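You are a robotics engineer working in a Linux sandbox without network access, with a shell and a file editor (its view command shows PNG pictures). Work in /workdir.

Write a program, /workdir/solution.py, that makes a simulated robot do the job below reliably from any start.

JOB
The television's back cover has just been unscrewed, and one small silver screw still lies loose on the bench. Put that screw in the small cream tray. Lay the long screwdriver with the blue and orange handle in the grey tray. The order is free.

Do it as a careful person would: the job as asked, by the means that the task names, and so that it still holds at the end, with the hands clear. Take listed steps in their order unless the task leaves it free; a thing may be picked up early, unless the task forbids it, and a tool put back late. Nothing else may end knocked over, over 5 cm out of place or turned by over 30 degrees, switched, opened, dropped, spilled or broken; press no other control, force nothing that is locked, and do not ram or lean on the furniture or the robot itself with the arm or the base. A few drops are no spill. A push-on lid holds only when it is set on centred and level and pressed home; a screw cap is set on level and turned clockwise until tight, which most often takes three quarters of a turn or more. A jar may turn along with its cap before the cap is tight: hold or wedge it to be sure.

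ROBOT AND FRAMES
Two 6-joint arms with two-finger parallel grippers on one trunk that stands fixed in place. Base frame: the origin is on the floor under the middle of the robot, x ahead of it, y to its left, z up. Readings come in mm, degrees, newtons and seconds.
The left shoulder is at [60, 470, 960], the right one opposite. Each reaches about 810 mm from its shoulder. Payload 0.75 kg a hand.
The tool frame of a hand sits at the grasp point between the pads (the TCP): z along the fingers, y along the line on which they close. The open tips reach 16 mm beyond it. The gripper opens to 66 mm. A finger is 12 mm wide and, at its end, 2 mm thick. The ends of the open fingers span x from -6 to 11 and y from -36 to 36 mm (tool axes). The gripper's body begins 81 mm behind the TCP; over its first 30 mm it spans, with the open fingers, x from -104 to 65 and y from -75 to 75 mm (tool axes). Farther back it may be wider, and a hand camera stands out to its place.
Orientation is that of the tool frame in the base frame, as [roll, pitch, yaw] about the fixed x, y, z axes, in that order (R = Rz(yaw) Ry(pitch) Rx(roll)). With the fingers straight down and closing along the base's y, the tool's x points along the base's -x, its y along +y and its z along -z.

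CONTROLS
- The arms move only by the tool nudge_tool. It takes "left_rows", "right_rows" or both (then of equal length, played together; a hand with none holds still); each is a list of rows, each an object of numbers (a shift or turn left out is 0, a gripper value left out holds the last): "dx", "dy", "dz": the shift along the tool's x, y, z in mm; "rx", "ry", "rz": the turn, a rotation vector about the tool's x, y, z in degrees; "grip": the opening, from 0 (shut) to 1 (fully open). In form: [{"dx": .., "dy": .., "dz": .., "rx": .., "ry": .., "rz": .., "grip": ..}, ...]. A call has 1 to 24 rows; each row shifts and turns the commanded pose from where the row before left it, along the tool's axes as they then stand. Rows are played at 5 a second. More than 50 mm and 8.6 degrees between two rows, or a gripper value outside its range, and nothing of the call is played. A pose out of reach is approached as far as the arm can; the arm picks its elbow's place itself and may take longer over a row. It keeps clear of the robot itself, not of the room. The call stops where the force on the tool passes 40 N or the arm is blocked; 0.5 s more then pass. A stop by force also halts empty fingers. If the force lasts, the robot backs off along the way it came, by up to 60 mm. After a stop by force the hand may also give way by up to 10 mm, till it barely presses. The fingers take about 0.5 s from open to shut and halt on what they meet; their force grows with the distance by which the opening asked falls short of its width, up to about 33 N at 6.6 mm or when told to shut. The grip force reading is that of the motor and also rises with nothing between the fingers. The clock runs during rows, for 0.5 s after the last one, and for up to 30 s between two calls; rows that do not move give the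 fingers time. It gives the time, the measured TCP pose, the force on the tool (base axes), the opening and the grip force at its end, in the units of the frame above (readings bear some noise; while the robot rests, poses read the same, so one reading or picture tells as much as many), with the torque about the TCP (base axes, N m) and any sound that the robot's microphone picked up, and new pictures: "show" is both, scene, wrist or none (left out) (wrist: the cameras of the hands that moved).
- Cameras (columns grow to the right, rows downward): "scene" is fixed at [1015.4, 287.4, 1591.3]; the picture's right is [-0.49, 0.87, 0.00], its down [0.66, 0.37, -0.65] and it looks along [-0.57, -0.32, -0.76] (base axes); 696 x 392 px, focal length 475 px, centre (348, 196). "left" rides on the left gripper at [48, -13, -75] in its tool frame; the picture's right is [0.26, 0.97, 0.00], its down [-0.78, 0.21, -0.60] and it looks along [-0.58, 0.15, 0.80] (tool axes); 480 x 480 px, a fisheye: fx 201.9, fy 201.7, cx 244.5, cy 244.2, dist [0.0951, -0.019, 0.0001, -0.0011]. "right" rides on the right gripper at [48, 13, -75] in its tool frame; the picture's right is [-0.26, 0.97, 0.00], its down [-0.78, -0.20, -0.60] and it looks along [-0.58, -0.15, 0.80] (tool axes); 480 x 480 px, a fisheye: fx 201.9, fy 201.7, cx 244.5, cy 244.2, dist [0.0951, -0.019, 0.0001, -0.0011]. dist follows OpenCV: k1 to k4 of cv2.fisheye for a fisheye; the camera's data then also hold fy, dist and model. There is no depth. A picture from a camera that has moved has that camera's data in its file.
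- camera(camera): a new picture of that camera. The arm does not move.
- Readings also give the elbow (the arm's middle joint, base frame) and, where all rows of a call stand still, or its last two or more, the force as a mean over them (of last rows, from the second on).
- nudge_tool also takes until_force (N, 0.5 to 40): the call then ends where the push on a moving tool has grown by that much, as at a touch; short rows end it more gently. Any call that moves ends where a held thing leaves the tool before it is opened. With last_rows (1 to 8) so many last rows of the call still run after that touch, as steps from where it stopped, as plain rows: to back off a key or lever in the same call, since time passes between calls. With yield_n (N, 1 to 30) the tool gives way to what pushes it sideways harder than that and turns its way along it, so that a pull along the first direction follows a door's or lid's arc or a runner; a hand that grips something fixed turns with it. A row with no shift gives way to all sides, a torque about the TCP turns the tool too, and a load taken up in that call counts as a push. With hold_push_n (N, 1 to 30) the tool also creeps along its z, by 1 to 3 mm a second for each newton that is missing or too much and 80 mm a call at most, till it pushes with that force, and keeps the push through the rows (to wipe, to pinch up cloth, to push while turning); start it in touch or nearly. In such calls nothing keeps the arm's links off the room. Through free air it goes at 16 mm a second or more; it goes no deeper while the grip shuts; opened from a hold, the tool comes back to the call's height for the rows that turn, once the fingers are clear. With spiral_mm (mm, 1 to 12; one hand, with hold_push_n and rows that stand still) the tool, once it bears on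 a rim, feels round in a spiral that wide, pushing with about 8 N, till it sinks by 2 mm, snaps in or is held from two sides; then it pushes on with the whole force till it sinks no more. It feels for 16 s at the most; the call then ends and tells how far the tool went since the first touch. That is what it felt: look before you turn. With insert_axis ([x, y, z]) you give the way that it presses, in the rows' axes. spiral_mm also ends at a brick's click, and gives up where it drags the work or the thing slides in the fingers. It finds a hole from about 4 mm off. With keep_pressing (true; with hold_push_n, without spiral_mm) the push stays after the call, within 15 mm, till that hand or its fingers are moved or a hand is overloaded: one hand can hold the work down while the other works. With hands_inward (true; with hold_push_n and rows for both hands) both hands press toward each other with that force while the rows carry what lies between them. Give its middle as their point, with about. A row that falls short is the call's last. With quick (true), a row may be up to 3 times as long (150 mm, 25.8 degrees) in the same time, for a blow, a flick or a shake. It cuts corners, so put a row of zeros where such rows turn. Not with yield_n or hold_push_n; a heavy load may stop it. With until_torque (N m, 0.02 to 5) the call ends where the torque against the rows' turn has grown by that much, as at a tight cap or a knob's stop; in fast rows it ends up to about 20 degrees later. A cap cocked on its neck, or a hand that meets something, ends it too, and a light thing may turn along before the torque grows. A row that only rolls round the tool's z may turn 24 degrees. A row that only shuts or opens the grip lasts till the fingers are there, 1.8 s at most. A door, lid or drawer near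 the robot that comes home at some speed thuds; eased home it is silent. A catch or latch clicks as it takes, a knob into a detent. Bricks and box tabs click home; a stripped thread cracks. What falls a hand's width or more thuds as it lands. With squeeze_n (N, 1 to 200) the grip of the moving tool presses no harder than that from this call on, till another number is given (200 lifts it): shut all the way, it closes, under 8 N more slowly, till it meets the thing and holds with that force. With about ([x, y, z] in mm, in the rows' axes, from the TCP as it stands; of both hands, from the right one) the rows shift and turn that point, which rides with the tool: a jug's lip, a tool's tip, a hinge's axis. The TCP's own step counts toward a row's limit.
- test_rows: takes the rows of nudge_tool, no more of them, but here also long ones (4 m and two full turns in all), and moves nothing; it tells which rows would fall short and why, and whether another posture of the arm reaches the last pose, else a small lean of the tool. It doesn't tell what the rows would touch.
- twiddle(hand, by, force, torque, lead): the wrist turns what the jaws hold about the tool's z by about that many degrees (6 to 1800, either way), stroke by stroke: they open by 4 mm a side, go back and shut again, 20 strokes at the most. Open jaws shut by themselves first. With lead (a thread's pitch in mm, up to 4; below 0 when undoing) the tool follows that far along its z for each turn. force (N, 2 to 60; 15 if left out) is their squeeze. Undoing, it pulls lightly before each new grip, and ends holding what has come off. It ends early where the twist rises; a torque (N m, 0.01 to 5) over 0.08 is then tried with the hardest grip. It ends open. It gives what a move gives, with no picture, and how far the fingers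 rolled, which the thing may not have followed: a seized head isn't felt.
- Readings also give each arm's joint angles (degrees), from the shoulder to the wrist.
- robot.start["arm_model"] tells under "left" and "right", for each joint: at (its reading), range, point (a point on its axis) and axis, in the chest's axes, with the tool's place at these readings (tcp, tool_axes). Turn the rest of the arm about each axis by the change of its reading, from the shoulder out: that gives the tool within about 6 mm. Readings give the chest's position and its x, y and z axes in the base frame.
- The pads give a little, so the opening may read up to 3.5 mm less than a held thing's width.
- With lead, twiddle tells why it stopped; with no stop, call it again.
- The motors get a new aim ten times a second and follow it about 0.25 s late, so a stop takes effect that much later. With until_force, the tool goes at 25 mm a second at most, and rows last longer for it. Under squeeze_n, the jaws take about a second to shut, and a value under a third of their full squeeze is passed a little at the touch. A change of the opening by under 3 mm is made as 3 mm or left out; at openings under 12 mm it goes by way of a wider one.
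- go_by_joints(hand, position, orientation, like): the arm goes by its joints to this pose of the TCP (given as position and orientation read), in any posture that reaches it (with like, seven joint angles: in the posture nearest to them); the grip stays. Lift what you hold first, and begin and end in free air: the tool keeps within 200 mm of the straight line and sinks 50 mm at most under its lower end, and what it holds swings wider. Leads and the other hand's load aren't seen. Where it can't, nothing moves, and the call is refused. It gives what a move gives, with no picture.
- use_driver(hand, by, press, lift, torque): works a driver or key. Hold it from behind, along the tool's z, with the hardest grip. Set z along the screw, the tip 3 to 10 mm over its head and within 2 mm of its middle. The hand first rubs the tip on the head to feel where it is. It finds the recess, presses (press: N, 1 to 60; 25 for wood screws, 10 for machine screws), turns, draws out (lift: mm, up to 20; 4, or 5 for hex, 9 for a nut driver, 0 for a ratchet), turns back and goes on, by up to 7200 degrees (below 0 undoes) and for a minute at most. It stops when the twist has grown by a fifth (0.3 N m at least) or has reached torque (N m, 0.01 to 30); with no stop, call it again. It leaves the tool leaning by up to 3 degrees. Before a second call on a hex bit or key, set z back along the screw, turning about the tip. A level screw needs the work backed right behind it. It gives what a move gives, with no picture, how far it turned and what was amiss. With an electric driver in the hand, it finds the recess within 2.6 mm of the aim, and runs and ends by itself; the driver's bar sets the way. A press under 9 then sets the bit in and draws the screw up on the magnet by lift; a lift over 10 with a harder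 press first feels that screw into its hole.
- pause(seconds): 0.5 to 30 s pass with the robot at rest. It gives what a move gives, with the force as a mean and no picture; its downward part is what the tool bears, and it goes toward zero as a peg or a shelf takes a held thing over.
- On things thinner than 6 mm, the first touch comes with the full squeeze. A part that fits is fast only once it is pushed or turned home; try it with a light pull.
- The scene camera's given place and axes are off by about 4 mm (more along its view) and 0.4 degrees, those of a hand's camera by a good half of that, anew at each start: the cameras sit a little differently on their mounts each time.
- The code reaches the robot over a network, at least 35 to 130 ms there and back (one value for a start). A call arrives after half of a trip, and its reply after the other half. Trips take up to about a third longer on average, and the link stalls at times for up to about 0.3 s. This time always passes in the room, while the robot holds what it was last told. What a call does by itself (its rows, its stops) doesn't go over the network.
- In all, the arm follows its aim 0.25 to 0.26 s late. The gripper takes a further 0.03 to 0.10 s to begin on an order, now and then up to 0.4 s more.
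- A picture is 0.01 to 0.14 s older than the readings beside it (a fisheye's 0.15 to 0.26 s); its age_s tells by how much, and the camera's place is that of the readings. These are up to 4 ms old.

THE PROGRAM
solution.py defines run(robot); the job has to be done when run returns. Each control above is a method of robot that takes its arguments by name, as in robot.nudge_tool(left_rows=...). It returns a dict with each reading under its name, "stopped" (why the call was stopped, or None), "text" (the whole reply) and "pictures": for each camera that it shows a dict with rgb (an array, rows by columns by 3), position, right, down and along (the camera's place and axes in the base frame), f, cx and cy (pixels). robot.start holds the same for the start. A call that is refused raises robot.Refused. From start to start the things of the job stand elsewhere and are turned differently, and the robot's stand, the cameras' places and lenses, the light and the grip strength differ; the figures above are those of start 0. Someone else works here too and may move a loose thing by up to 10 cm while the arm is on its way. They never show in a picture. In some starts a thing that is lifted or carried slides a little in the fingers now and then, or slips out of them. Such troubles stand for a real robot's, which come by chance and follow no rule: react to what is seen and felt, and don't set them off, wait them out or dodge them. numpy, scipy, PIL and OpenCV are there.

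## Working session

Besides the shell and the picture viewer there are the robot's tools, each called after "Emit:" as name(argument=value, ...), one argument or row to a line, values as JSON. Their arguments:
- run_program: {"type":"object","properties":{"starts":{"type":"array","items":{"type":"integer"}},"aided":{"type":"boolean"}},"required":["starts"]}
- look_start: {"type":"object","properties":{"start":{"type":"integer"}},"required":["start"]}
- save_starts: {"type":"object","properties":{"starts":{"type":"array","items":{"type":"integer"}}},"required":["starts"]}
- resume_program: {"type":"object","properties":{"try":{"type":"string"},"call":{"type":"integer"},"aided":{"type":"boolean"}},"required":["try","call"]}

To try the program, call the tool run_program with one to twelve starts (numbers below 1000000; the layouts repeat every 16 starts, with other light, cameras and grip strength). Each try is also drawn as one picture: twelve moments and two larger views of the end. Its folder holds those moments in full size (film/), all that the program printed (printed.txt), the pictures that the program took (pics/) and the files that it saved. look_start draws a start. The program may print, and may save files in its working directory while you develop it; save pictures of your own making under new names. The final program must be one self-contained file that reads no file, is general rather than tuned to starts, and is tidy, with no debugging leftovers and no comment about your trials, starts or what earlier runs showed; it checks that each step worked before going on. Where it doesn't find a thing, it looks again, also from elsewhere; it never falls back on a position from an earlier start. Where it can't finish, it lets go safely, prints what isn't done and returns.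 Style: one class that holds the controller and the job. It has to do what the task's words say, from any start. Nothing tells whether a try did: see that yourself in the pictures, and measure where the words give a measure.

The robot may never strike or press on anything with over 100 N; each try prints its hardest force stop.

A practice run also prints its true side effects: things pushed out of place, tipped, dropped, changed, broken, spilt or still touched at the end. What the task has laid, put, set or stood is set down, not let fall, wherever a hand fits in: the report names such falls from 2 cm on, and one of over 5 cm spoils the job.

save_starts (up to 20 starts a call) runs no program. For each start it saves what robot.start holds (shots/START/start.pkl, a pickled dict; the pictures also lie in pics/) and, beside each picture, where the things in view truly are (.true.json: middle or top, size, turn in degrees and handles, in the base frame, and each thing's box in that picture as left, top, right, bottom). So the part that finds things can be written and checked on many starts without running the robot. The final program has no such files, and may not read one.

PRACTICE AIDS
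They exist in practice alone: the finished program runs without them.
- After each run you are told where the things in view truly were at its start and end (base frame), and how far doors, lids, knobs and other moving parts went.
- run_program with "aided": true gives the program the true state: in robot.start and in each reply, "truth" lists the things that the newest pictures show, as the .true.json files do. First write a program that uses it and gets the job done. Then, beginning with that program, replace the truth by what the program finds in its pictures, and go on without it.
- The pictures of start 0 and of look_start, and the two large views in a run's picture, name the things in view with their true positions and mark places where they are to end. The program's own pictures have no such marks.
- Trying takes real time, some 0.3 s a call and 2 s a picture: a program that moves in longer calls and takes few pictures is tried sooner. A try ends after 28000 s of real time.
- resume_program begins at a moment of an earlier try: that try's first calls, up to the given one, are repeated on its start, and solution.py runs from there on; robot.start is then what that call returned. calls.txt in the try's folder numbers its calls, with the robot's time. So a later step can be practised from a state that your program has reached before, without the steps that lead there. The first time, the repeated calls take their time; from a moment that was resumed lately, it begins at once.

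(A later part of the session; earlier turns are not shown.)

```bash
sed -n 330,760p /workdir/solution.py
```

```text
        at_rim = points + (eye[:2] - points) * (tray.height - height) / (eye[2] - height)
        seen = np.ones(len(points), bool)
        if height == TRAY_FLOOR:
            seen = np.all(np.abs(at_rim) < inner - 2, axis=1)
        elif height == 0:
            outward = directions[:, ::-1] * [1, -1]
            seen = ((at_rim - points) * outward).sum(axis=1) > 3
        edges.append(np.c_[points, np.full(len(points), height),
                           directions, np.zeros(len(points)), sides][seen])
    edges = np.vstack(edges)
    return edges[:, :3], edges[:, 3:6], edges[:, 6].astype(int)


def tray_pixels(view, guess, points):
    """Pixels of a tray's own points.

    A guess is the tray's x, y, yaw and rise over the bench, and the hand's tilt about x and y."""
    view = tilted(view, [*guess[4:], 0.0])
    return project(view, points @ turn(UP * guess[2]).T + [*guess[:2], BENCH + guess[3]])


def edge_profiles(view, starts, ends, offsets):
    """Edge strength from 0 to 1 at offsets across short stretches, and where it is in view."""
    normals = unit(ends - starts)[:, ::-1] * [1, -1]
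    pixels = np.linspace(starts, ends, 9)[:, :, None] + normals[:, None] * offsets[:, None]
    pixels = pixels.reshape(-1, len(offsets), 2)
    shape = (9, len(starts), len(offsets), -1)
    seen = sample(view.clear, pixels).reshape(shape).min(axis=(0, 3)) > 0
    profiles = sample(view.tones, pixels).reshape(shape).mean(axis=0) * [1.0, 1.5, 0.0]
    slope = np.linalg.norm(ndimage.gaussian_filter1d(profiles, 1.4, axis=1, order=1), axis=2)
    peak = ndimage.maximum_filter1d(slope, 9, axis=1) + 1e-9
    return np.where(seen, (slope / peak) ** 3 * peak / (peak + 0.015), 0.1), seen, normals


def fit_tray(view, tray, place, tilt=(0.0, 0.0)):
    """Fits a tray's edges to a view, and with them the true tilt of the hand that took it.

    The fit's sides tell how well each side of the tray shows, from 0 to 1, the worst first."""
    random = np.random.default_rng(0)
    expected = np.array([*place, 0.0, *tilt])
    doubt = np.array([25.0, 25.0, 8.0, 2.0, *[tray.half[0] / 45] * 2])
    offsets = np.arange(-40, 40.1, 0.5)
    guess = expected
    for scales in ((9, 6, 4, 2.5, 1.5, 1), (4, 2.5, 1.5, 1, 0.6, 0.3)):
        points, directions, sides = tray_edges(view, tray, guess)
        starts, ends = (tray_pixels(view, guess, points + directions * tray.half[0] * share)
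                        for share in (-0.06, 0.06))
        strength, seen, normals = edge_profiles(view, starts, ends, offsets)
        pixels = tray_pixels(view, guess, points)
        shifts = np.array([((tray_pixels(view, guess + step, points) - pixels) * normals).sum(1)
                           for step in np.eye(6) * 0.1]) / 0.1
        used = seen[:, len(offsets) // 2]
        stiffness = shifts[:, used] @ shifts[:, used].T / max(used.sum(), 1)
        elite = np.zeros((1, 6))
        for scale in scales:
            spread = np.linalg.inv(stiffness * (3 / scale ** 2) + np.diag(doubt ** -2))
            steps = random.multivariate_normal(np.zeros(6), spread, 6000)
            steps += elite[random.integers(len(elite), size=len(steps))]
            cells = np.rint((steps @ shifts - offsets[0]) * 2).astype(int).clip(0, len(offsets) - 1)
            support = ndimage.gaussian_filter1d(strength, scale / 2)[np.arange(len(points)), cells]
            cost = 0.006 * np.square((guess + steps - expected) / doubt).sum(1) - support.mean(1)
            order = np.argsort(cost)[:int(10 + 20 * scale)]
            elite = steps[order]
        guess = guess + elite.mean(axis=0)
    support, seen = support[order[0]], seen[np.arange(len(points)), cells[order[0]]]
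    by_side = [support[seen & (sides == side)].sum() / max((seen & (sides == side)).sum(), 4)
               for side in range(4)]
    return SimpleNamespace(place=guess[:3], tilt=guess[4:], sides=np.sort(by_side))


def has_colour(view, tray, fit):
    """Whether the floor in a fit looks like this tray's, against the bench round it."""
    floor = level_grid([0, 0], 0.75, 0.1, 0.5).reshape(-1, 3) * [*tray.half, tray.height]
    ring = outline(tray.half + 12 + tray.height / 2, 3.0)[0]
    colours = []
    for points in (floor, np.c_[ring, np.zeros(len(ring))]):
        pixels = tray_pixels(view, [*fit.place, 0.0, *fit.tilt], points)[None]
        colours.append(sample(view.tones, pixels)[sample(view.clear, pixels) > 0])
    inside, outside = colours
    if min(len(inside), len(outside)) < 12:
        return False
    outside = outside[outside[:, 0] >= np.median(outside[:, 0])]
    brightness, blueness, greenness = np.median(inside, axis=0) - np.median(outside, axis=0)
    return (tray.brightness[0] < brightness < tray.brightness[1]
            and 0.0 < blueness < 0.3 and abs(greenness + 0.03) < 0.08)


def see_tray(view, tray, expected=None):
    """The fit of a tray in a view, or None.

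    Three sides have to show; away from where it was expected, its colour has to be right too."""
    fits = []
    if expected is not None:
        fit = fit_tray(view, tray, expected)
        unmoved = np.linalg.norm(fit.place - expected) < 12
        if fit.sides[0] > 0.5 or (unmoved and fit.sides[1] > 0.45):
            return fit
        fits.append(fit)
    fits += [fit_tray(view, tray, place) for place in tray_candidates(view, tray)]
    fits += [fit_tray(view, tray, fit.place, fit.tilt) for fit in fits]
    fits = [fit for fit in fits
            if fit.sides[1] > 0.42 and fit.sides.sum() > 1.8 and has_colour(view, tray, fit)]
    return max(fits, key=lambda fit: fit.sides.sum(), default=None)


def room_in(tray, place, points):
    """The least distance of points from a tray's inner walls; below zero outside them."""
    local = (np.asarray(points)[..., :2] - place[:2]) @ turn(UP * place[2])[:2, :2]
    return float((tray.half - WALL - np.abs(local)).min())


def wall_points(tray, place):
    """Points along the foot of a tray's outer walls."""
    points = outline(tray.half, 3.0)[0] @ turn(UP * place[2])[:2, :2].T + place[:2]
    return np.c_[points, np.full(len(points), BENCH)]


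# ------------------------------------------------------------- screwdriver

def handle_colours(view):
    """Masks of the handle's blue and of its orange."""
    image = blur(view.rgb.astype(np.float32), 0.6)
    cast = np.median(image[view.clear > 0] / (image[view.clear > 0][:, 1:2] + 1), axis=0)
    red, green, blue = np.moveaxis(image / cast, 2, 0)
    limit = 14 + 0.04 * green + 12 * (view.clear == 0) * (red < 110)
    return (blue - np.maximum(green, red) > limit + 6), (red - green > limit) & (red > blue)


def handle_candidates(view, height):
    """Blue patches of the grip's size with orange at their ends.

    Gives for each the butt and yaw that it would have at this height, and the mask of the whole."""
    blue, orange = handle_colours(view)
    patches, count = ndimage.label(blue)
    ends, _ = ndimage.label(orange)
    found = []
    for label in np.flatnonzero(np.bincount(patches.ravel())[1:] >= 25) + 1:
        grip = patches == label
        near = np.unique(ends[cv2.dilate(grip.astype(np.uint8), np.ones((9, 9), np.uint8)) > 0])
        parts = [ends == end for end in near if end]
        if not parts:
            continue
        spots = [on_level(view, np.argwhere(part)[:, ::-1], height) for part in [grip] + parts]
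        middle = spots[0].mean(axis=0)
        offsets = [part.mean(axis=0) - middle for part in spots[1:]]
        lengths = [np.ptp(part @ unit(offset)) * (25 < np.linalg.norm(offset) < 90)
                   for part, offset in zip(spots[1:], offsets)]
        axis = unit(offsets[int(np.argmax(lengths))])
        if max(lengths) > 15 and 35 < np.ptp(spots[0] @ axis) < 130:
            whole = np.any([grip] + [part for part, offset in zip(parts, offsets)
                                     if abs(offset @ np.cross(UP, axis)) < 25], axis=0)
            found.append((middle - 44 * axis, angle_of(axis), whole))
    return found


def mask_handle(view, height):
    """Takes the screwdriver's handle out of a view's mask."""
    for _, _, mask in handle_candidates(view, height):
        view.clear[cv2.dilate(mask.astype(np.uint8), np.ones((9, 9), np.uint8)) > 0] = 0


def fit_driver(view, mask, butt, yaw, freedom):
    """Fits the handle's shape to the outline of a mask.

    The greater the freedom, the farther it may leave the given height and the level."""
    solid = cv2.morphologyEx(mask.astype(np.uint8), cv2.MORPH_CLOSE, np.ones((5, 5), np.uint8))
    contours, _ = cv2.findContours(solid, cv2.RETR_EXTERNAL, cv2.CHAIN_APPROX_NONE)
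    pixels = np.vstack(contours)[:, 0]
    pixels = pixels[::1 + len(pixels) // 200]
    seen = view.clear[pixels[:, 1], pixels[:, 0]] > 0
    directions = rays(view, pixels)

    def axis_of(guess):
        return heading(guess[3]) * np.cos(np.radians(guess[4])) + UP * np.sin(np.radians(guess[4]))

    def gaps(guess):
        balls = guess[:3] + HANDLE_STATIONS[:, None] * axis_of(guess) - view.position
        depth = directions @ balls.T
        gap = np.sqrt(np.maximum((balls ** 2).sum(axis=1) - depth ** 2, 1e-6)) - HANDLE_RADII
        gap = (gap * view.focal[0] / np.abs(depth)).min(axis=1) + 0.3
        return np.where(seen, gap, np.maximum(gap, 0))

    def misfit(guess):
        gap = gaps(guess)
        return np.r_[gap / (1 + gap ** 2) ** 0.25 * np.sqrt(20 / len(gap)),
                     (guess[2] - butt[2]) / freedom, guess[4] / freedom]

    guess = least_squares(misfit, [*butt, yaw, 0.0], diff_step=1e-5, x_scale=[1, 1, 1, 1, 2]).x
    axis = axis_of(guess)
    area = np.pi * HANDLE_RADIUS ** 2 * view.focal[0] ** 2 / np.square(
        guess[:3] + 55 * axis - view.position).sum()
    return SimpleNamespace(butt=guess[:3], axis=axis, pitch=guess[4],
                           misfit=float(np.abs(gaps(guess)).mean()), fill=solid.sum() / area)


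def see_driver(view, height, freedom):
    """The screwdriver in a view, with its handle at about this height, or None."""
    fits = [fit_driver(view, mask, butt, yaw, freedom)
            for butt, yaw, mask in handle_candidates(view, height)]
    fits = [fit for fit in fits if fit.misfit < 3.5 and 2.5 < fit.fill < 7.5]
    return min(fits, key=lambda fit: fit.misfit + abs(fit.fill - 5), default=None)


def laying_pose(place, butt, axis, yaw_now):
    """The hand's pose that lays the held screwdriver in the grey tray with the most room.

    The butt and the axis are given in tool axes. The screwdriver is longer than the tray, so it
    goes along a diagonal, and the fingers need room at the height of the rim."""
    level = FINGERS_DOWN @ turn(swing(axis, np.array([-1.0, 0.0, 0.0])))
    butt = level @ butt
    ends = [butt + [along, side * radius, 0.0] for side in (-1, 1)
            for along, radius in ((0, 11.0), (12, HANDLE_RADIUS), (DRIVER_LENGTH, 4.0))]
    knuckles = [level @ [x, y, -25.0] for x in (-22, 22) for y in (-40, 40)]
    options = []
    for yaw in yaw_now + np.arange(-90.0, 90.0):
        points = (np.array(ends + knuckles) @ turn(UP * (yaw - place[2])).T)[:, :2]
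        room = (GREY_TRAY.half - WALL - np.ptp(points, axis=0) / 2).min()
        options.append((room - 0.03 * abs(yaw - yaw_now), yaw, (points.min(0) + points.max(0)) / 2))
    _, yaw, middle = max(options, key=lambda option: option[0])
    spot = place[:2] - turn(UP * place[2])[:2, :2] @ middle
    return pose_of([*spot, BENCH + TRAY_FLOOR + HANDLE_RADIUS - butt[2]], turn(UP * yaw) @ level)


# ------------------------------------------------------------------- screw

def measure_mark(marks, change, image, clear, step):
    """Shape and contrast of the mark in the middle of a window, or None if it is partly hidden."""
    middle = len(marks) // 2
    core = np.s_[middle - 5:middle + 6, middle - 5:middle + 6]
    peak = marks[core].max()
    labels, _ = ndimage.label(ndimage.binary_closing(marks > 0.35 * min(peak, 0.5), iterations=3))
    blob = (labels == labels[core].flat[marks[core].argmax()]) & (labels > 0)
    gap = ndimage.distance_transform_edt(~blob) * step
    ring = (gap > 3.5) & (gap < 7)
    if blob.sum() < 10 or not ring.any() or not clear[gap < 1].all() or clear[ring].mean() < 0.6:
        return None
    ring &= clear
    offsets = (np.dstack(np.indices(marks.shape)[::-1]) - middle) * step
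    axes = np.linalg.eigh(np.cov(offsets[blob].T))[1]
    across, along = (offsets[blob] @ axes).T
    length = np.ptp(along) + step
    plane = np.c_[offsets[ring], np.ones(ring.sum())]
    ground = image[ring]
    uneven = ground[:, 0] - plane @ np.linalg.lstsq(plane, ground[:, 0], rcond=None)[0]
    return SimpleNamespace(
        offset=axes @ [across.mean(), (along.min() + along.max()) / 2], yaw=angle_of(axes[:, 1]),
        length=length, width=blob.sum() * step ** 2 / length, peak=peak, busy=uneven.std() / peak,
        colour=np.abs(change[blob][:, 1:].mean(axis=0)).sum(), ground=ground.mean(axis=0))


def see_screws(view, middle, reach, tray_place):
    """Marks within reach of a point that may be the screw, the likeliest first.

    The screw is a short, dark, colourless dash on plain ground. A mark's doubt tells how far it
    is from that, in units of the usual spread."""
    step, half = 0.7, 30
    grid = level_grid(middle, reach + half * step + 2, step, BENCH + 3)
    pixels = project(view, grid)
    clear = sample(view.clear, pixels) > 0
    image = blur(sample(view.tones, pixels), 0.8)
    coded = image * 80 + np.float32([-195, 128, 128])
    change = (coded - cv2.medianBlur(coded.clip(0, 255).astype(np.uint8), 27)) / 80
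    marks = blur(np.maximum(-change[..., 0], 0.8 * change[..., 0]), 1.2) * clear
    crest = blur(marks, 3.0)
    crest[np.linalg.norm(grid[..., :2] - middle[:2], axis=2) > reach] = 0
    bench = np.median(view.tones[view.clear > 0], axis=0)
    found = []
    for row, column in np.argwhere((crest == ndimage.maximum_filter(crest, 21)) & (crest > 0.06)):
        window = np.s_[row - half:row + half + 1, column - half:column + half + 1]
        mark = measure_mark(marks[window], change[window], image[window], clear[window], step)
        if mark is None:
            continue
        mark.position = grid[row, column] + [*mark.offset, 0.0]
        mark.in_tray = room_in(CREAM_TRAY, tray_place, mark.position) > 0
        brightness, blueness, _ = mark.ground - bench
        mark.doubt = np.linalg.norm([
            (mark.length - 17) / 2.5, (mark.width - 4.6) / 1.2, np.log(mark.peak / 0.48) / 0.3,
            mark.busy / 0.07, mark.colour / 0.05, min(0.0, brightness + 0.4) / 0.15,
            (blueness - 0.06) / 0.06 if mark.in_tray else blueness / 0.04])
        found.append(mark)
    return sorted(found, key=lambda mark: mark.doubt)


def fit_screw(view, screw, most_turn):
    """The screw's head, and its yaw from tip to head, from a close view near an earlier guess.

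    Head and shaft each have to show more detail than the ground round them."""
    step = 0.4
    grid = level_grid(screw.position, 40, step, BENCH + 3)
    pixels = project(view, grid)
    image = sample(view.tones, pixels)[..., 0]
    ground = ndimage.median_filter(image[::2, ::2], 15).repeat(2, axis=0).repeat(2, axis=1)
    detail = np.linalg.norm([*np.gradient(blur(image, 1.0), step), 0.3 * (image - ground)], axis=0)
    detail = detail / (detail + 0.08) * sample(view.clear, pixels)
    near = np.linalg.norm(grid - screw.position, axis=2) < 20
    fits = []
    for yaw in screw.yaw + np.arange(-most_turn, most_turn, 6):
        along, across, _ = np.moveaxis(level_grid([0, 0], 20, step, 0.0) @ turn(UP * yaw), 2, 0)
        head = np.hypot(along, across) - 4.0
        shaft = np.hypot(along - along.clip(-12.5, -6), across) - 2.2
        score = near
        for gap in (head, shaft):
            inside, ring = gap < 0, (np.minimum(head, shaft) > 0.8) & (gap < 3.5)
            kernel = inside / inside.sum() - ring / ring.sum()
            score = score * np.sqrt(cv2.filter2D(detail, -1, kernel).clip(0))
        fits.append(SimpleNamespace(position=grid.reshape(-1, 3)[score.argmax()], yaw=yaw,
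                                    score=score.max(), in_tray=screw.in_tray))
    return max(fits, key=lambda fit: fit.score)


# -------------------------------------------------------------- television

def see_television(view, spot):
    """Points of the television's footprint round a spot: broad, dark ground beyond the spot.

    What is dark on the robot's side of the spot is the floor."""
    grid = level_grid(spot, 190, 3.0, BENCH)
    pixels = project(view, grid)
    brightness, clear = sample(view.tones, pixels)[..., 0], sample(view.clear, pixels) > 0
    bench = np.percentile(brightness[clear], 88)
    dark = clear & (brightness < bench - 1.05) & (grid[..., 0] > spot[0] - 20)
    return grid[ndimage.binary_opening(dark, np.ones((12, 12)))]


# --------------------------------------------------------------- the robot

# Poses from which each hand looks over its side of the bench, well above what lies there.
SURVEYS = {
    "left": [make_pose([340, 420, 950], 0), make_pose([470, 500, 920], 0),
             make_pose([330, 560, 900], 0), make_pose([570, 570, 920], 0),
             make_pose([260, 330, 920], 0)],
    "right": [make_pose([400, -340, 980], 90), make_pose([480, -460, 980], 90),
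              make_pose([280, -100, 980], 90), make_pose([330, -260, 950], 60)],
}
GOES = 12
ARM_REACH = 598.0
HAND_LENGTH = 200.0
NO_POINTS = np.zeros((0, 3))
ON_BENCH = BENCH + TIP_REACH
MOST_FRICTION = 10.0
# The pads take the handle this far from its butt, with its axis this far beyond the TCP.
GRIP_STATION = 48.0
GRIP_DEPTH = 7.0
SHAFT_STATION = 128.0


class BenchWorker:
    """Moves the hands and does the two parts of the job.

    A step that does not work out raises a RuntimeError; the part then begins with a new look."""

    def __init__(self, robot):
        self.robot = robot
        self.reply = robot.start
        self.tilts = {"left": np.zeros(2), "right": np.zeros(2)}
        # The hands that may do the present part, and the one at work.
        self.hands, self.hand = [], None
        # The tray of the present part, and its place (x, y, yaw) as last seen.
        self.tray, self.place = None, None
        # The width of what is held, and the pose in which it was taken.
        self.held_width, self.picked_at = None, None
        # Whether the thing has fallen since it was last taken.
        self.fell = False
        # Where a hand has reached for the screw, and the poses that have come to nothing.
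        self.tried, self.barred = [], []

    # Readings

    def pose(self):
        """The working hand's pose, corrected by the tilt that its pictures have shown."""
        pose = pose_of(*hand_frame(self.reply, self.hand))
        pose[3] = self.reachable_yaw(pose)
        pose[4:] += self.tilts[self.hand]
        return pose

    def shoulder(self):
        start = self.robot.start
        return np.add(start["chest position"], start["arm_model"][self.hand]["point"][1])

    def reachable_yaw(self, pose):
        """A pose's yaw, counted so that no turn leads through the stop of the wrist."""
        outward = angle_of(pose[:3] - self.shoulder())
        return outward + wrap(pose[3] - outward)

    def overreach(self, pose):
        """The level vector by which a pose lies beyond the length of the arm."""
        wrist = pose[:3] - HAND_LENGTH * axes_of(pose)[:, 2] - self.shoulder()
        excess = np.linalg.norm(wrist[:2]) - np.sqrt(ARM_REACH ** 2 - wrist[2] ** 2)
        return max(excess, 0.0) * heading(angle_of(wrist))

    def has_room(self, pose, television=NO_POINTS):
        """Whether the arm reaches a pose, clear of its own body and of what is in the way."""
        if (overhangs(pose, BODY, television) or self.overreach(pose).any()
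                or any(alike(pose, other) for other in self.barred)):
            return False
        rows = [row_between(self.pose(), raised(pose, -10.0))]
        return "fall short" not in self.robot.test_rows(**{self.hand + "_rows": rows})["text"]

    def width(self):
        return self.reply[self.hand + "_gripper_width"]

    def push(self):
        return self.reply[self.hand + "_force"][2]

    # Moves

    def play(self, rows, show="none"):
        """Plays rows, and checks that they were not stopped and that a held thing is still held."""
        for first in range(0, len(rows), 24):
            self.reply = self.robot.nudge_tool(show=show,
                                               **{self.hand + "_rows": rows[first:first + 24]})
            if self.held_width and self.width() < min(0.5 * self.held_width, self.held_width - 1):
                self.held_width, self.fell = None, True
                raise RuntimeError("the held thing slipped out")
            if self.reply["stopped"]:
                self.barred.append(self.pose())
                raise RuntimeError(self.reply["stopped"])

    def step(self, goal, pace, rest=1):
        """Commands the change from the measured pose to a goal, at so many mm a row."""
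        start = self.pose()
        change = make_pose(goal[:3], self.reachable_yaw(goal), goal[4:]) - start
        start[4:] -= self.tilts[self.hand]
        turning = abs(change[3]) + np.linalg.norm(change[4:])
        count = int(max(np.linalg.norm(change[:3]) / pace, turning / min(pace / 3, 7.5))) + 1
        poses = np.linspace(start, start + change, count + 1)
        self.play([row_between(*pair) for pair in zip(poses, poses[1:])] + [{"dz": 0.0}] * rest)

    def move(self, goal, pace=30.0, within=12.0):
        """Goes to a pose; friction leaves the hand short of it, so what is left is made up."""
        for _ in range(3):
```

```bash
sed -n 760,1160p /workdir/solution.py
```

```text
        for _ in range(3):
            self.step(goal, pace)
            miss = np.linalg.norm(goal[:3] - self.pose()[:3])
            if miss < within:
                return
        if miss > within + 10:
            raise RuntimeError("a pose is out of reach")

    def rise(self, height):
        """Goes straight up to at least this height."""
        if self.pose()[2] < height:
            self.move(at_height(self.pose(), height), pace=12.0, within=8.0)

    def travel(self, goal):
        """Goes to a pose in free air by way of the greater of the two heights."""
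        self.rise(min(goal[2], BENCH + 170) - 10)
        pace = 15.0 if self.held_width else 30.0
        if self.pose()[2] > goal[2] + 30:
            self.move(at_height(goal, min(self.pose()[2], goal[2] + 70)), pace, within=30.0)
        self.move(goal, pace)

    def lower(self, goal, slack, deeper=0.0):
        """Sinks to a pose, and so much deeper in short steps, till the hand bears on something.

        It may end above the pose by the slack. Friction reads as a push too, so a touch is told by
        how much the push has grown since the hand last sank freely."""
        free, lag = MOST_FRICTION, 0.0
        while lag < 35.0 and self.pose()[2] > goal[2] - deeper + 0.7:
            here = self.pose()
            left = here[2] - goal[2]
            stride = min(np.clip(left - 3, 2.0, 6.0), left + deeper)
            aim = here + (0.6 if left > 3.5 else 0.0) * wrap(goal - here)
            self.step(at_height(aim, here[2] - stride), 4.0, rest=0)
            short = stride - (here[2] - self.pose()[2])
            lag += short
            held_back = short > min(0.7 * stride, 3.5)
            if self.push() - free > (9.0 if not held_back else 6.0 if left > 6 else 2.5):
                self.ease()
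                break
            if not held_back:
                free = min(self.push(), free + 1.0)
        if self.pose()[2] > goal[2] + slack:
            self.barred.append(goal)
            raise RuntimeError("the hand met something on its way down")

    def ease(self):
        """Takes the hand's load off what it bears on, without lifting it clear."""
        height = self.pose()[2]
        for _ in range(8):
            if self.push() < -2.5 or self.pose()[2] > height + 0.25:
                return
            self.step(raised(self.pose(), np.clip(self.push() / 3 + 1, 1.5, 4.0)), 4.0, rest=0)

    def open(self, width):
        self.held_width = None
        self.play([{"grip": float(min(width / FULL_OPENING, 1.0))}, {"dz": 0.0}])

    def grasp(self, narrowest, widest):
        """Shuts the fingers and checks that what they hold has the width that it should have."""
        opening = self.width()
        self.attempt(self.play, [{"grip": 0.0}, {"dz": 0.0}, {"dz": 0.0}])
        width = self.width()
        if not narrowest < width < widest or self.reply[self.hand + "_gripper_force"] < 5:
            self.barred.append(self.pose())
            self.open(opening)
            raise RuntimeError(f"the fingers shut to {width:.1f} mm")
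        self.held_width, self.picked_at = width, self.pose()

    def look(self):
        """A view from the working hand once it is at rest."""
        self.play([{"dz": 0.0}], show="wrist")
        return tilted(make_view(self.reply, self.hand), [*self.tilts[self.hand], 0.0])

    def look_from(self, pose):
        self.travel(pose - np.r_[self.overreach(pose), 0.0, 0.0, 0.0])
        return self.look()

    # Trays

    def note_tray(self, view):
        """Takes the tray's place from a view, and gives the view set right by it, or None.

        The large tray also tells the hand's true tilt well enough to keep it."""
        if self.held_width and self.tray is GREY_TRAY:
            mask_handle(view, view.tcp[2] - GRIP_DEPTH)
        fit = see_tray(view, self.tray, self.place)
        if fit is None:
            return None
        self.place = fit.place
        if self.tray is GREY_TRAY:
            self.tilts[self.hand] = np.clip(self.tilts[self.hand] + fit.tilt, -7, 7)
        return tilted(view, [*fit.tilt, 0.0])

    def check_tray(self):
        """Whether the tray is seen from right above its place."""
        pose = above(self.place, BENCH + 100 + 1.6 * self.tray.height, SURVEYS[self.hand][0][3], 35)
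        return self.note_tray(self.look_from(pose)) is not None

    def find_tray(self):
        """Looks for the tray till a hand sees it from right above; that hand does the work."""
        if len(self.hands) == 1 and self.check_tray():
            return
        for hand in self.hands:
            self.hand = hand
            for pose in SURVEYS[hand]:
                if self.note_tray(self.look_from(pose)) and self.check_tray():
                    self.hands = [hand]
                    return
            self.travel(SURVEYS[hand][0])
        raise RuntimeError(f"the {self.tray.name} was not found")

    # The screw

    def plan_pinch(self, screw, television):
        """The best pose with room for the fingers at the screw, or None."""
        walls = NO_POINTS if screw.in_tray else wall_points(CREAM_TRAY, self.place)
        for pose in pinch_poses([*screw.position[:2], BENCH], screw.yaw, self.pose()[3]):
            if not overhangs(pose, PINCH, walls) and self.has_room(pose, television):
                return pose
        return None

    def likely_marks(self, view, middle, reach, television=NO_POINTS):
        """The marks in a view that may be the screw and that the hand can get at, best first."""
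        marks = see_screws(view, middle, reach, self.place)
        for mark in marks:
            mark.doubt += sum(np.linalg.norm(spot - mark.position) < 20 for spot in self.tried) / 2
        for mark in sorted(marks, key=lambda mark: mark.doubt):
            if mark.doubt < 4.2 and (self.tried or not mark.in_tray):
                mark.television = np.vstack([television, see_television(view, mark.position)])
                mark.pinch = self.plan_pinch(mark, mark.television)
                if mark.pinch is not None:
                    yield mark

    def find_screw(self):
        """Looks along the way it was carried, then all over; ends with the hand above the screw.

        A mark counts only if it shows from close by too. If none is beyond doubt, the best one is
        taken."""
        poses = [] if self.picked_at is None else [self.pose(), backed(self.picked_at, 125)]
        doubtful = []
        for pose in poses + SURVEYS[self.hand]:
            view = self.look_from(pose)
            for mark in islice(self.likely_marks(view, view.tcp, 260), 2):
                close = self.look_from(backed(mark.pinch, 115))
                screw = next(self.likely_marks(close, mark.position, 40, mark.television), None)
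                if screw and screw.doubt < 2.8:
                    return screw
                doubtful += [screw] if screw else []
        if not doubtful:
            raise RuntimeError("the screw was not found")
        screw = min(doubtful, key=lambda mark: mark.doubt)
        self.travel(backed(screw.pinch, 115))
        return screw

    def check_screw(self, screw, most_turn):
        """The screw as it shows from just above it."""
        view = self.look()
        centre_on_fingers(view)
        screw = fit_screw(view, screw, most_turn)
        if screw.score < 0.14:
            raise RuntimeError("the screw is no longer in its place")
        return screw

    def pick_screw(self, screw):
        """Takes the screw by its head, which is brought to the middle of the pads first."""
        goal, television = screw.pinch, screw.television
        self.tried.append(screw.position)
        self.open(PINCH_OPENING)
        for _ in range(4):
            self.move(raised(goal, 60), pace=15.0)
            self.move(raised(goal, 36), pace=12.0, within=5.0)
            screw = self.check_screw(screw, 180)
            hover, goal = goal, self.plan_pinch(screw, television)
            if goal is None:
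                raise RuntimeError("there is no room for the hand at the screw")
            if np.linalg.norm(goal[:2] - hover[:2]) < 15 and abs(goal[3:] - hover[3:]).max() < 20:
                break
        for _ in range(3):
            self.rise(goal[2] + 18)
            self.move(raised(goal, 24), pace=6.0, within=4.0)
            self.lower(goal, slack=4.0, deeper=6.0)
            screw, here = self.check_screw(screw, 36), self.pose()
            miss = screw.position - here[:3] - axes_of(here) @ PAD_END
            if abs(miss @ heading(here[3])) < 3.5 and abs(miss @ heading(here[3] + 90)) < 7:
                break
            goal[:2] = here[:2] + miss[:2]
        self.grasp(0.8, 20.0)

    def place_screw(self):
        carry = ON_BENCH + CREAM_TRAY.height + 28
        self.rise(carry)
        if self.note_tray(self.look_from(above(self.place, carry, 0.0, 42.0))) is None:
            self.find_tray()
        poses = pinch_poses([*self.place[:2], BENCH + TRAY_FLOOR + 2], 0.0, 0.0)
        goal = next(filter(self.has_room, poses), None)
        if goal is None:
            raise RuntimeError("the cream tray is out of reach")
        self.travel(at_height(goal, carry))
        self.move(at_height(goal, carry - 16), pace=6.0, within=4.0)
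        self.lower(goal, slack=6.0)
        self.open(self.held_width + 12)

    def put_screw(self):
        """One go at the screw, from wherever things stand; gives whether it is in its tray."""
        if not self.held_width:
            self.find_tray()
            mark = self.find_screw()
            if mark.in_tray:
                return True
            self.pick_screw(mark)
        self.place_screw()
        view = self.note_tray(self.look_from(above(self.place, BENCH + 100, 0.0, 25.0)))
        marks = see_screws(view, self.place, 60, self.place) if view else []
        return any(mark.in_tray and mark.doubt < 3.0 for mark in marks)

    # The screwdriver

    def see_loose_driver(self, view):
        """The screwdriver on the bench, or at the tray, where it may be propped on the rim."""
        driver = see_driver(view, BENCH + HANDLE_RADIUS, freedom=1.0)
        if driver:
            points = driver.butt + np.outer(np.linspace(0, DRIVER_LENGTH, 9), driver.axis)
            if max(room_in(GREY_TRAY, self.place, point) for point in points) > -10:
                return see_driver(view, BENCH + TRAY_FLOOR + HANDLE_RADIUS, freedom=5.0)
        return driver

    def lies_in_tray(self, driver):
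        """Whether the screwdriver lies between the tray's walls, and flat on its floor."""
        ends = driver.butt + np.outer([0.0, DRIVER_LENGTH], driver.axis)
        return room_in(GREY_TRAY, self.place, ends) > -6.0 and abs(driver.pitch) < 4.0

    def free_side(self, driver):
        """The side of the handle that has room: the tray's middle in it, else the robot's side."""
        spot = driver.butt + GRIP_STATION * driver.axis
        towards = self.place[:2] if room_in(GREY_TRAY, self.place, spot) > 0 else np.zeros(2)
        side = unit(np.cross(UP, driver.axis))
        return side if side[:2] @ (towards - spot[:2]) > 0 else -side

    def find_driver(self, spots):
        """Looks from here, at these spots, then all over; ends above the screwdriver's handle."""
        poses = [self.pose()] + [above(spot, BENCH + 180, spot[3]) for spot in spots]
        for pose in poses + SURVEYS[self.hand]:
            driver = self.see_loose_driver(self.look_from(pose))
            if driver:
                spot = driver.butt + GRIP_STATION * driver.axis + 15 * self.free_side(driver)
                view = self.look_from(above(spot, BENCH + 170, angle_of(driver.axis)))
                driver = self.see_loose_driver(view)
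                if driver:
                    at_tray = room_in(GREY_TRAY, self.place, spot) > -20
                    driver.television = NO_POINTS if at_tray else see_television(view, spot)
                    return driver
        raise RuntimeError("the screwdriver was not found")

    def check_driver(self):
        """The screwdriver as it shows from just above it."""
        driver = self.see_loose_driver(self.look())
        if driver is None:
            raise RuntimeError("the screwdriver is no longer in its place")
        return driver

    def grasp_pose(self, driver, lean):
        """The pose with the handle between the pads, leaning to its free side."""
        fingers = -unit(UP + np.tan(np.radians(lean)) * self.free_side(driver))
        fingers = unit(fingers - (fingers @ driver.axis) * driver.axis)
        axes = np.c_[-driver.axis, np.cross(driver.axis, fingers), fingers]
        return pose_of(driver.butt + GRIP_STATION * driver.axis - GRIP_DEPTH * fingers, axes)

    def draw_out(self, driver):
        """Slides the screwdriver by its shaft to its free side, where the handle can be taken."""
        side, opening = self.free_side(driver), 24.0

        def at_shaft():
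            spot = driver.butt + SHAFT_STATION * driver.axis - 2 * side
            return tips_at([*spot[:2], BENCH + 1], angle_of(driver.axis), 30 * np.cross(UP, side),
                           opening)

        self.open(opening)
        self.travel(raised(at_shaft(), 80))
        self.move(raised(at_shaft(), 45), pace=10.0, within=5.0)
        driver = self.check_driver()
        self.move(raised(at_shaft(), 30), pace=6.0, within=4.0)
        self.lower(at_shaft(), slack=5.0)
        self.grasp(2.0, 12.0)
        self.attempt(self.move, self.pose() + np.r_[45 * side + 2 * UP, 0.0, 0.0, 0.0], 5.0)
        self.open(opening)

    def pick_driver(self, driver, lean):
        opening = 48.0
        self.open(opening)
        for _ in range(4):
            hover = raised(self.grasp_pose(driver, lean), 52)
            self.move(raised(hover, 25), pace=20.0)
            self.move(hover, pace=10.0, within=5.0)
            driver = self.check_driver()
            goal = self.grasp_pose(driver, lean)
            if np.linalg.norm(goal[:2] - hover[:2]) < 12 and abs(wrap(goal[3] - hover[3])) < 6:
                break
        floor = BENCH + (TRAY_FLOOR if room_in(GREY_TRAY, self.place, goal) > 0 else 0.0)
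        goal[2] = max(goal[2], tips_at(floor * UP, goal[3], goal[4:], opening)[2] + 1)
        self.move(raised(goal, 38), pace=6.0, within=4.0)
        self.lower(goal, slack=5.0)
        self.grasp(20.0, 35.0)
        self.fell = False

    def plan_laying(self, over_tray):
        """The pose that lays the screwdriver down, from how it sits in the hand just now."""
        view = self.look()
        driver = see_driver(view, view.tcp[2] - GRIP_DEPTH, freedom=4.0)
        if driver is None:
            raise RuntimeError("the screwdriver is not seen in the hand")
        butt, axis = (driver.butt - view.tcp) @ view.tool, driver.axis @ view.tool
        if over_tray and self.note_tray(view) is None:
            self.find_tray()
        return laying_pose(self.place, butt, axis, self.pose()[3])

    def place_driver(self):
        rim = ON_BENCH + GREY_TRAY.height
        self.rise(rim + 55)
        goal = self.plan_laying(over_tray=False)
        for _ in range(5):
            self.travel(at_height(goal, rim + 55))
            goal = self.plan_laying(over_tray=True)
            miss = goal - self.pose()
            if np.linalg.norm(miss[:2]) < 12 and np.abs(wrap(miss[3:])).max() < 5:
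                break
        self.move(at_height(goal, rim + 12), pace=6.0, within=4.0)
        self.lower(goal, slack=10.0, deeper=8.0)
        self.open(self.held_width + 12)

    def lay_driver(self):
        """One go at the screwdriver, from wherever things stand; gives whether it is in its tray.

        If it has fallen into the tray, it is taken up once more and laid down properly."""
        if not self.held_width:
            spots = [] if self.picked_at is None else [self.pose(), self.picked_at]
            self.find_tray()
            driver = self.find_driver(spots)
            if self.lies_in_tray(driver) and not self.fell:
                return True
            for lean in (11.0, 18.0):
                if self.has_room(self.grasp_pose(driver, lean), driver.television):
                    self.pick_driver(driver, lean)
                    break
            else:
                self.draw_out(driver)
                return False
        self.place_driver()
        view = self.note_tray(self.look_from(above(self.pose(), BENCH + 160, self.pose()[3])))
        driver = view and self.see_loose_driver(view)
        return bool(driver) and self.lies_in_tray(driver)

    # The job

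    def attempt(self, action, *arguments):
        """Runs an action, and gives None if it does not work out."""
        try:
            return action(*arguments)
        except (RuntimeError, self.robot.Refused) as problem:
            print(f"Setback: {problem}")
            return None

    def put_back(self):
        """Sets the held thing down where it was picked up."""
        self.travel(raised(self.picked_at, 100))
        self.move(raised(self.picked_at, 60), pace=6.0, within=4.0)
        self.lower(self.picked_at, slack=50.0, deeper=3.0)
        self.open(self.held_width + 12)

    def withdraw(self, height):
        """Lifts the hand clear, and opens it if it is empty."""
        self.rise(height)
        if not self.held_width:
            self.open(FULL_OPENING)

    def do_part(self, go, tray, hands):
        """Has goes at one part of the job till it is seen to be done, and clears the hand away."""
        self.hands, self.tray, self.place = hands, tray, None
        self.picked_at, self.fell = None, False
        for _ in range(GOES):
            done = self.attempt(go)
            if done:
                break
            self.attempt(self.withdraw, ON_BENCH + tray.height + 30)
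        if self.held_width:
            self.attempt(self.put_back)
        self.attempt(self.withdraw, BENCH + 180)
        self.attempt(self.travel, SURVEYS[self.hand][0])
        return done

    def work(self):
        for thing, go, tray, hands in (
                ("screw", self.put_screw, CREAM_TRAY, ["left", "right"]),
                ("screwdriver", self.lay_driver, GREY_TRAY, ["right", "left"])):
            if self.do_part(go, tray, hands):
                print(f"Done: the {thing} is in the {tray.name}.")
            else:
                print(f"Not done: the {thing} is not seen to be set down in the {tray.name}.")


def run(robot):
    BenchWorker(robot).work()
```

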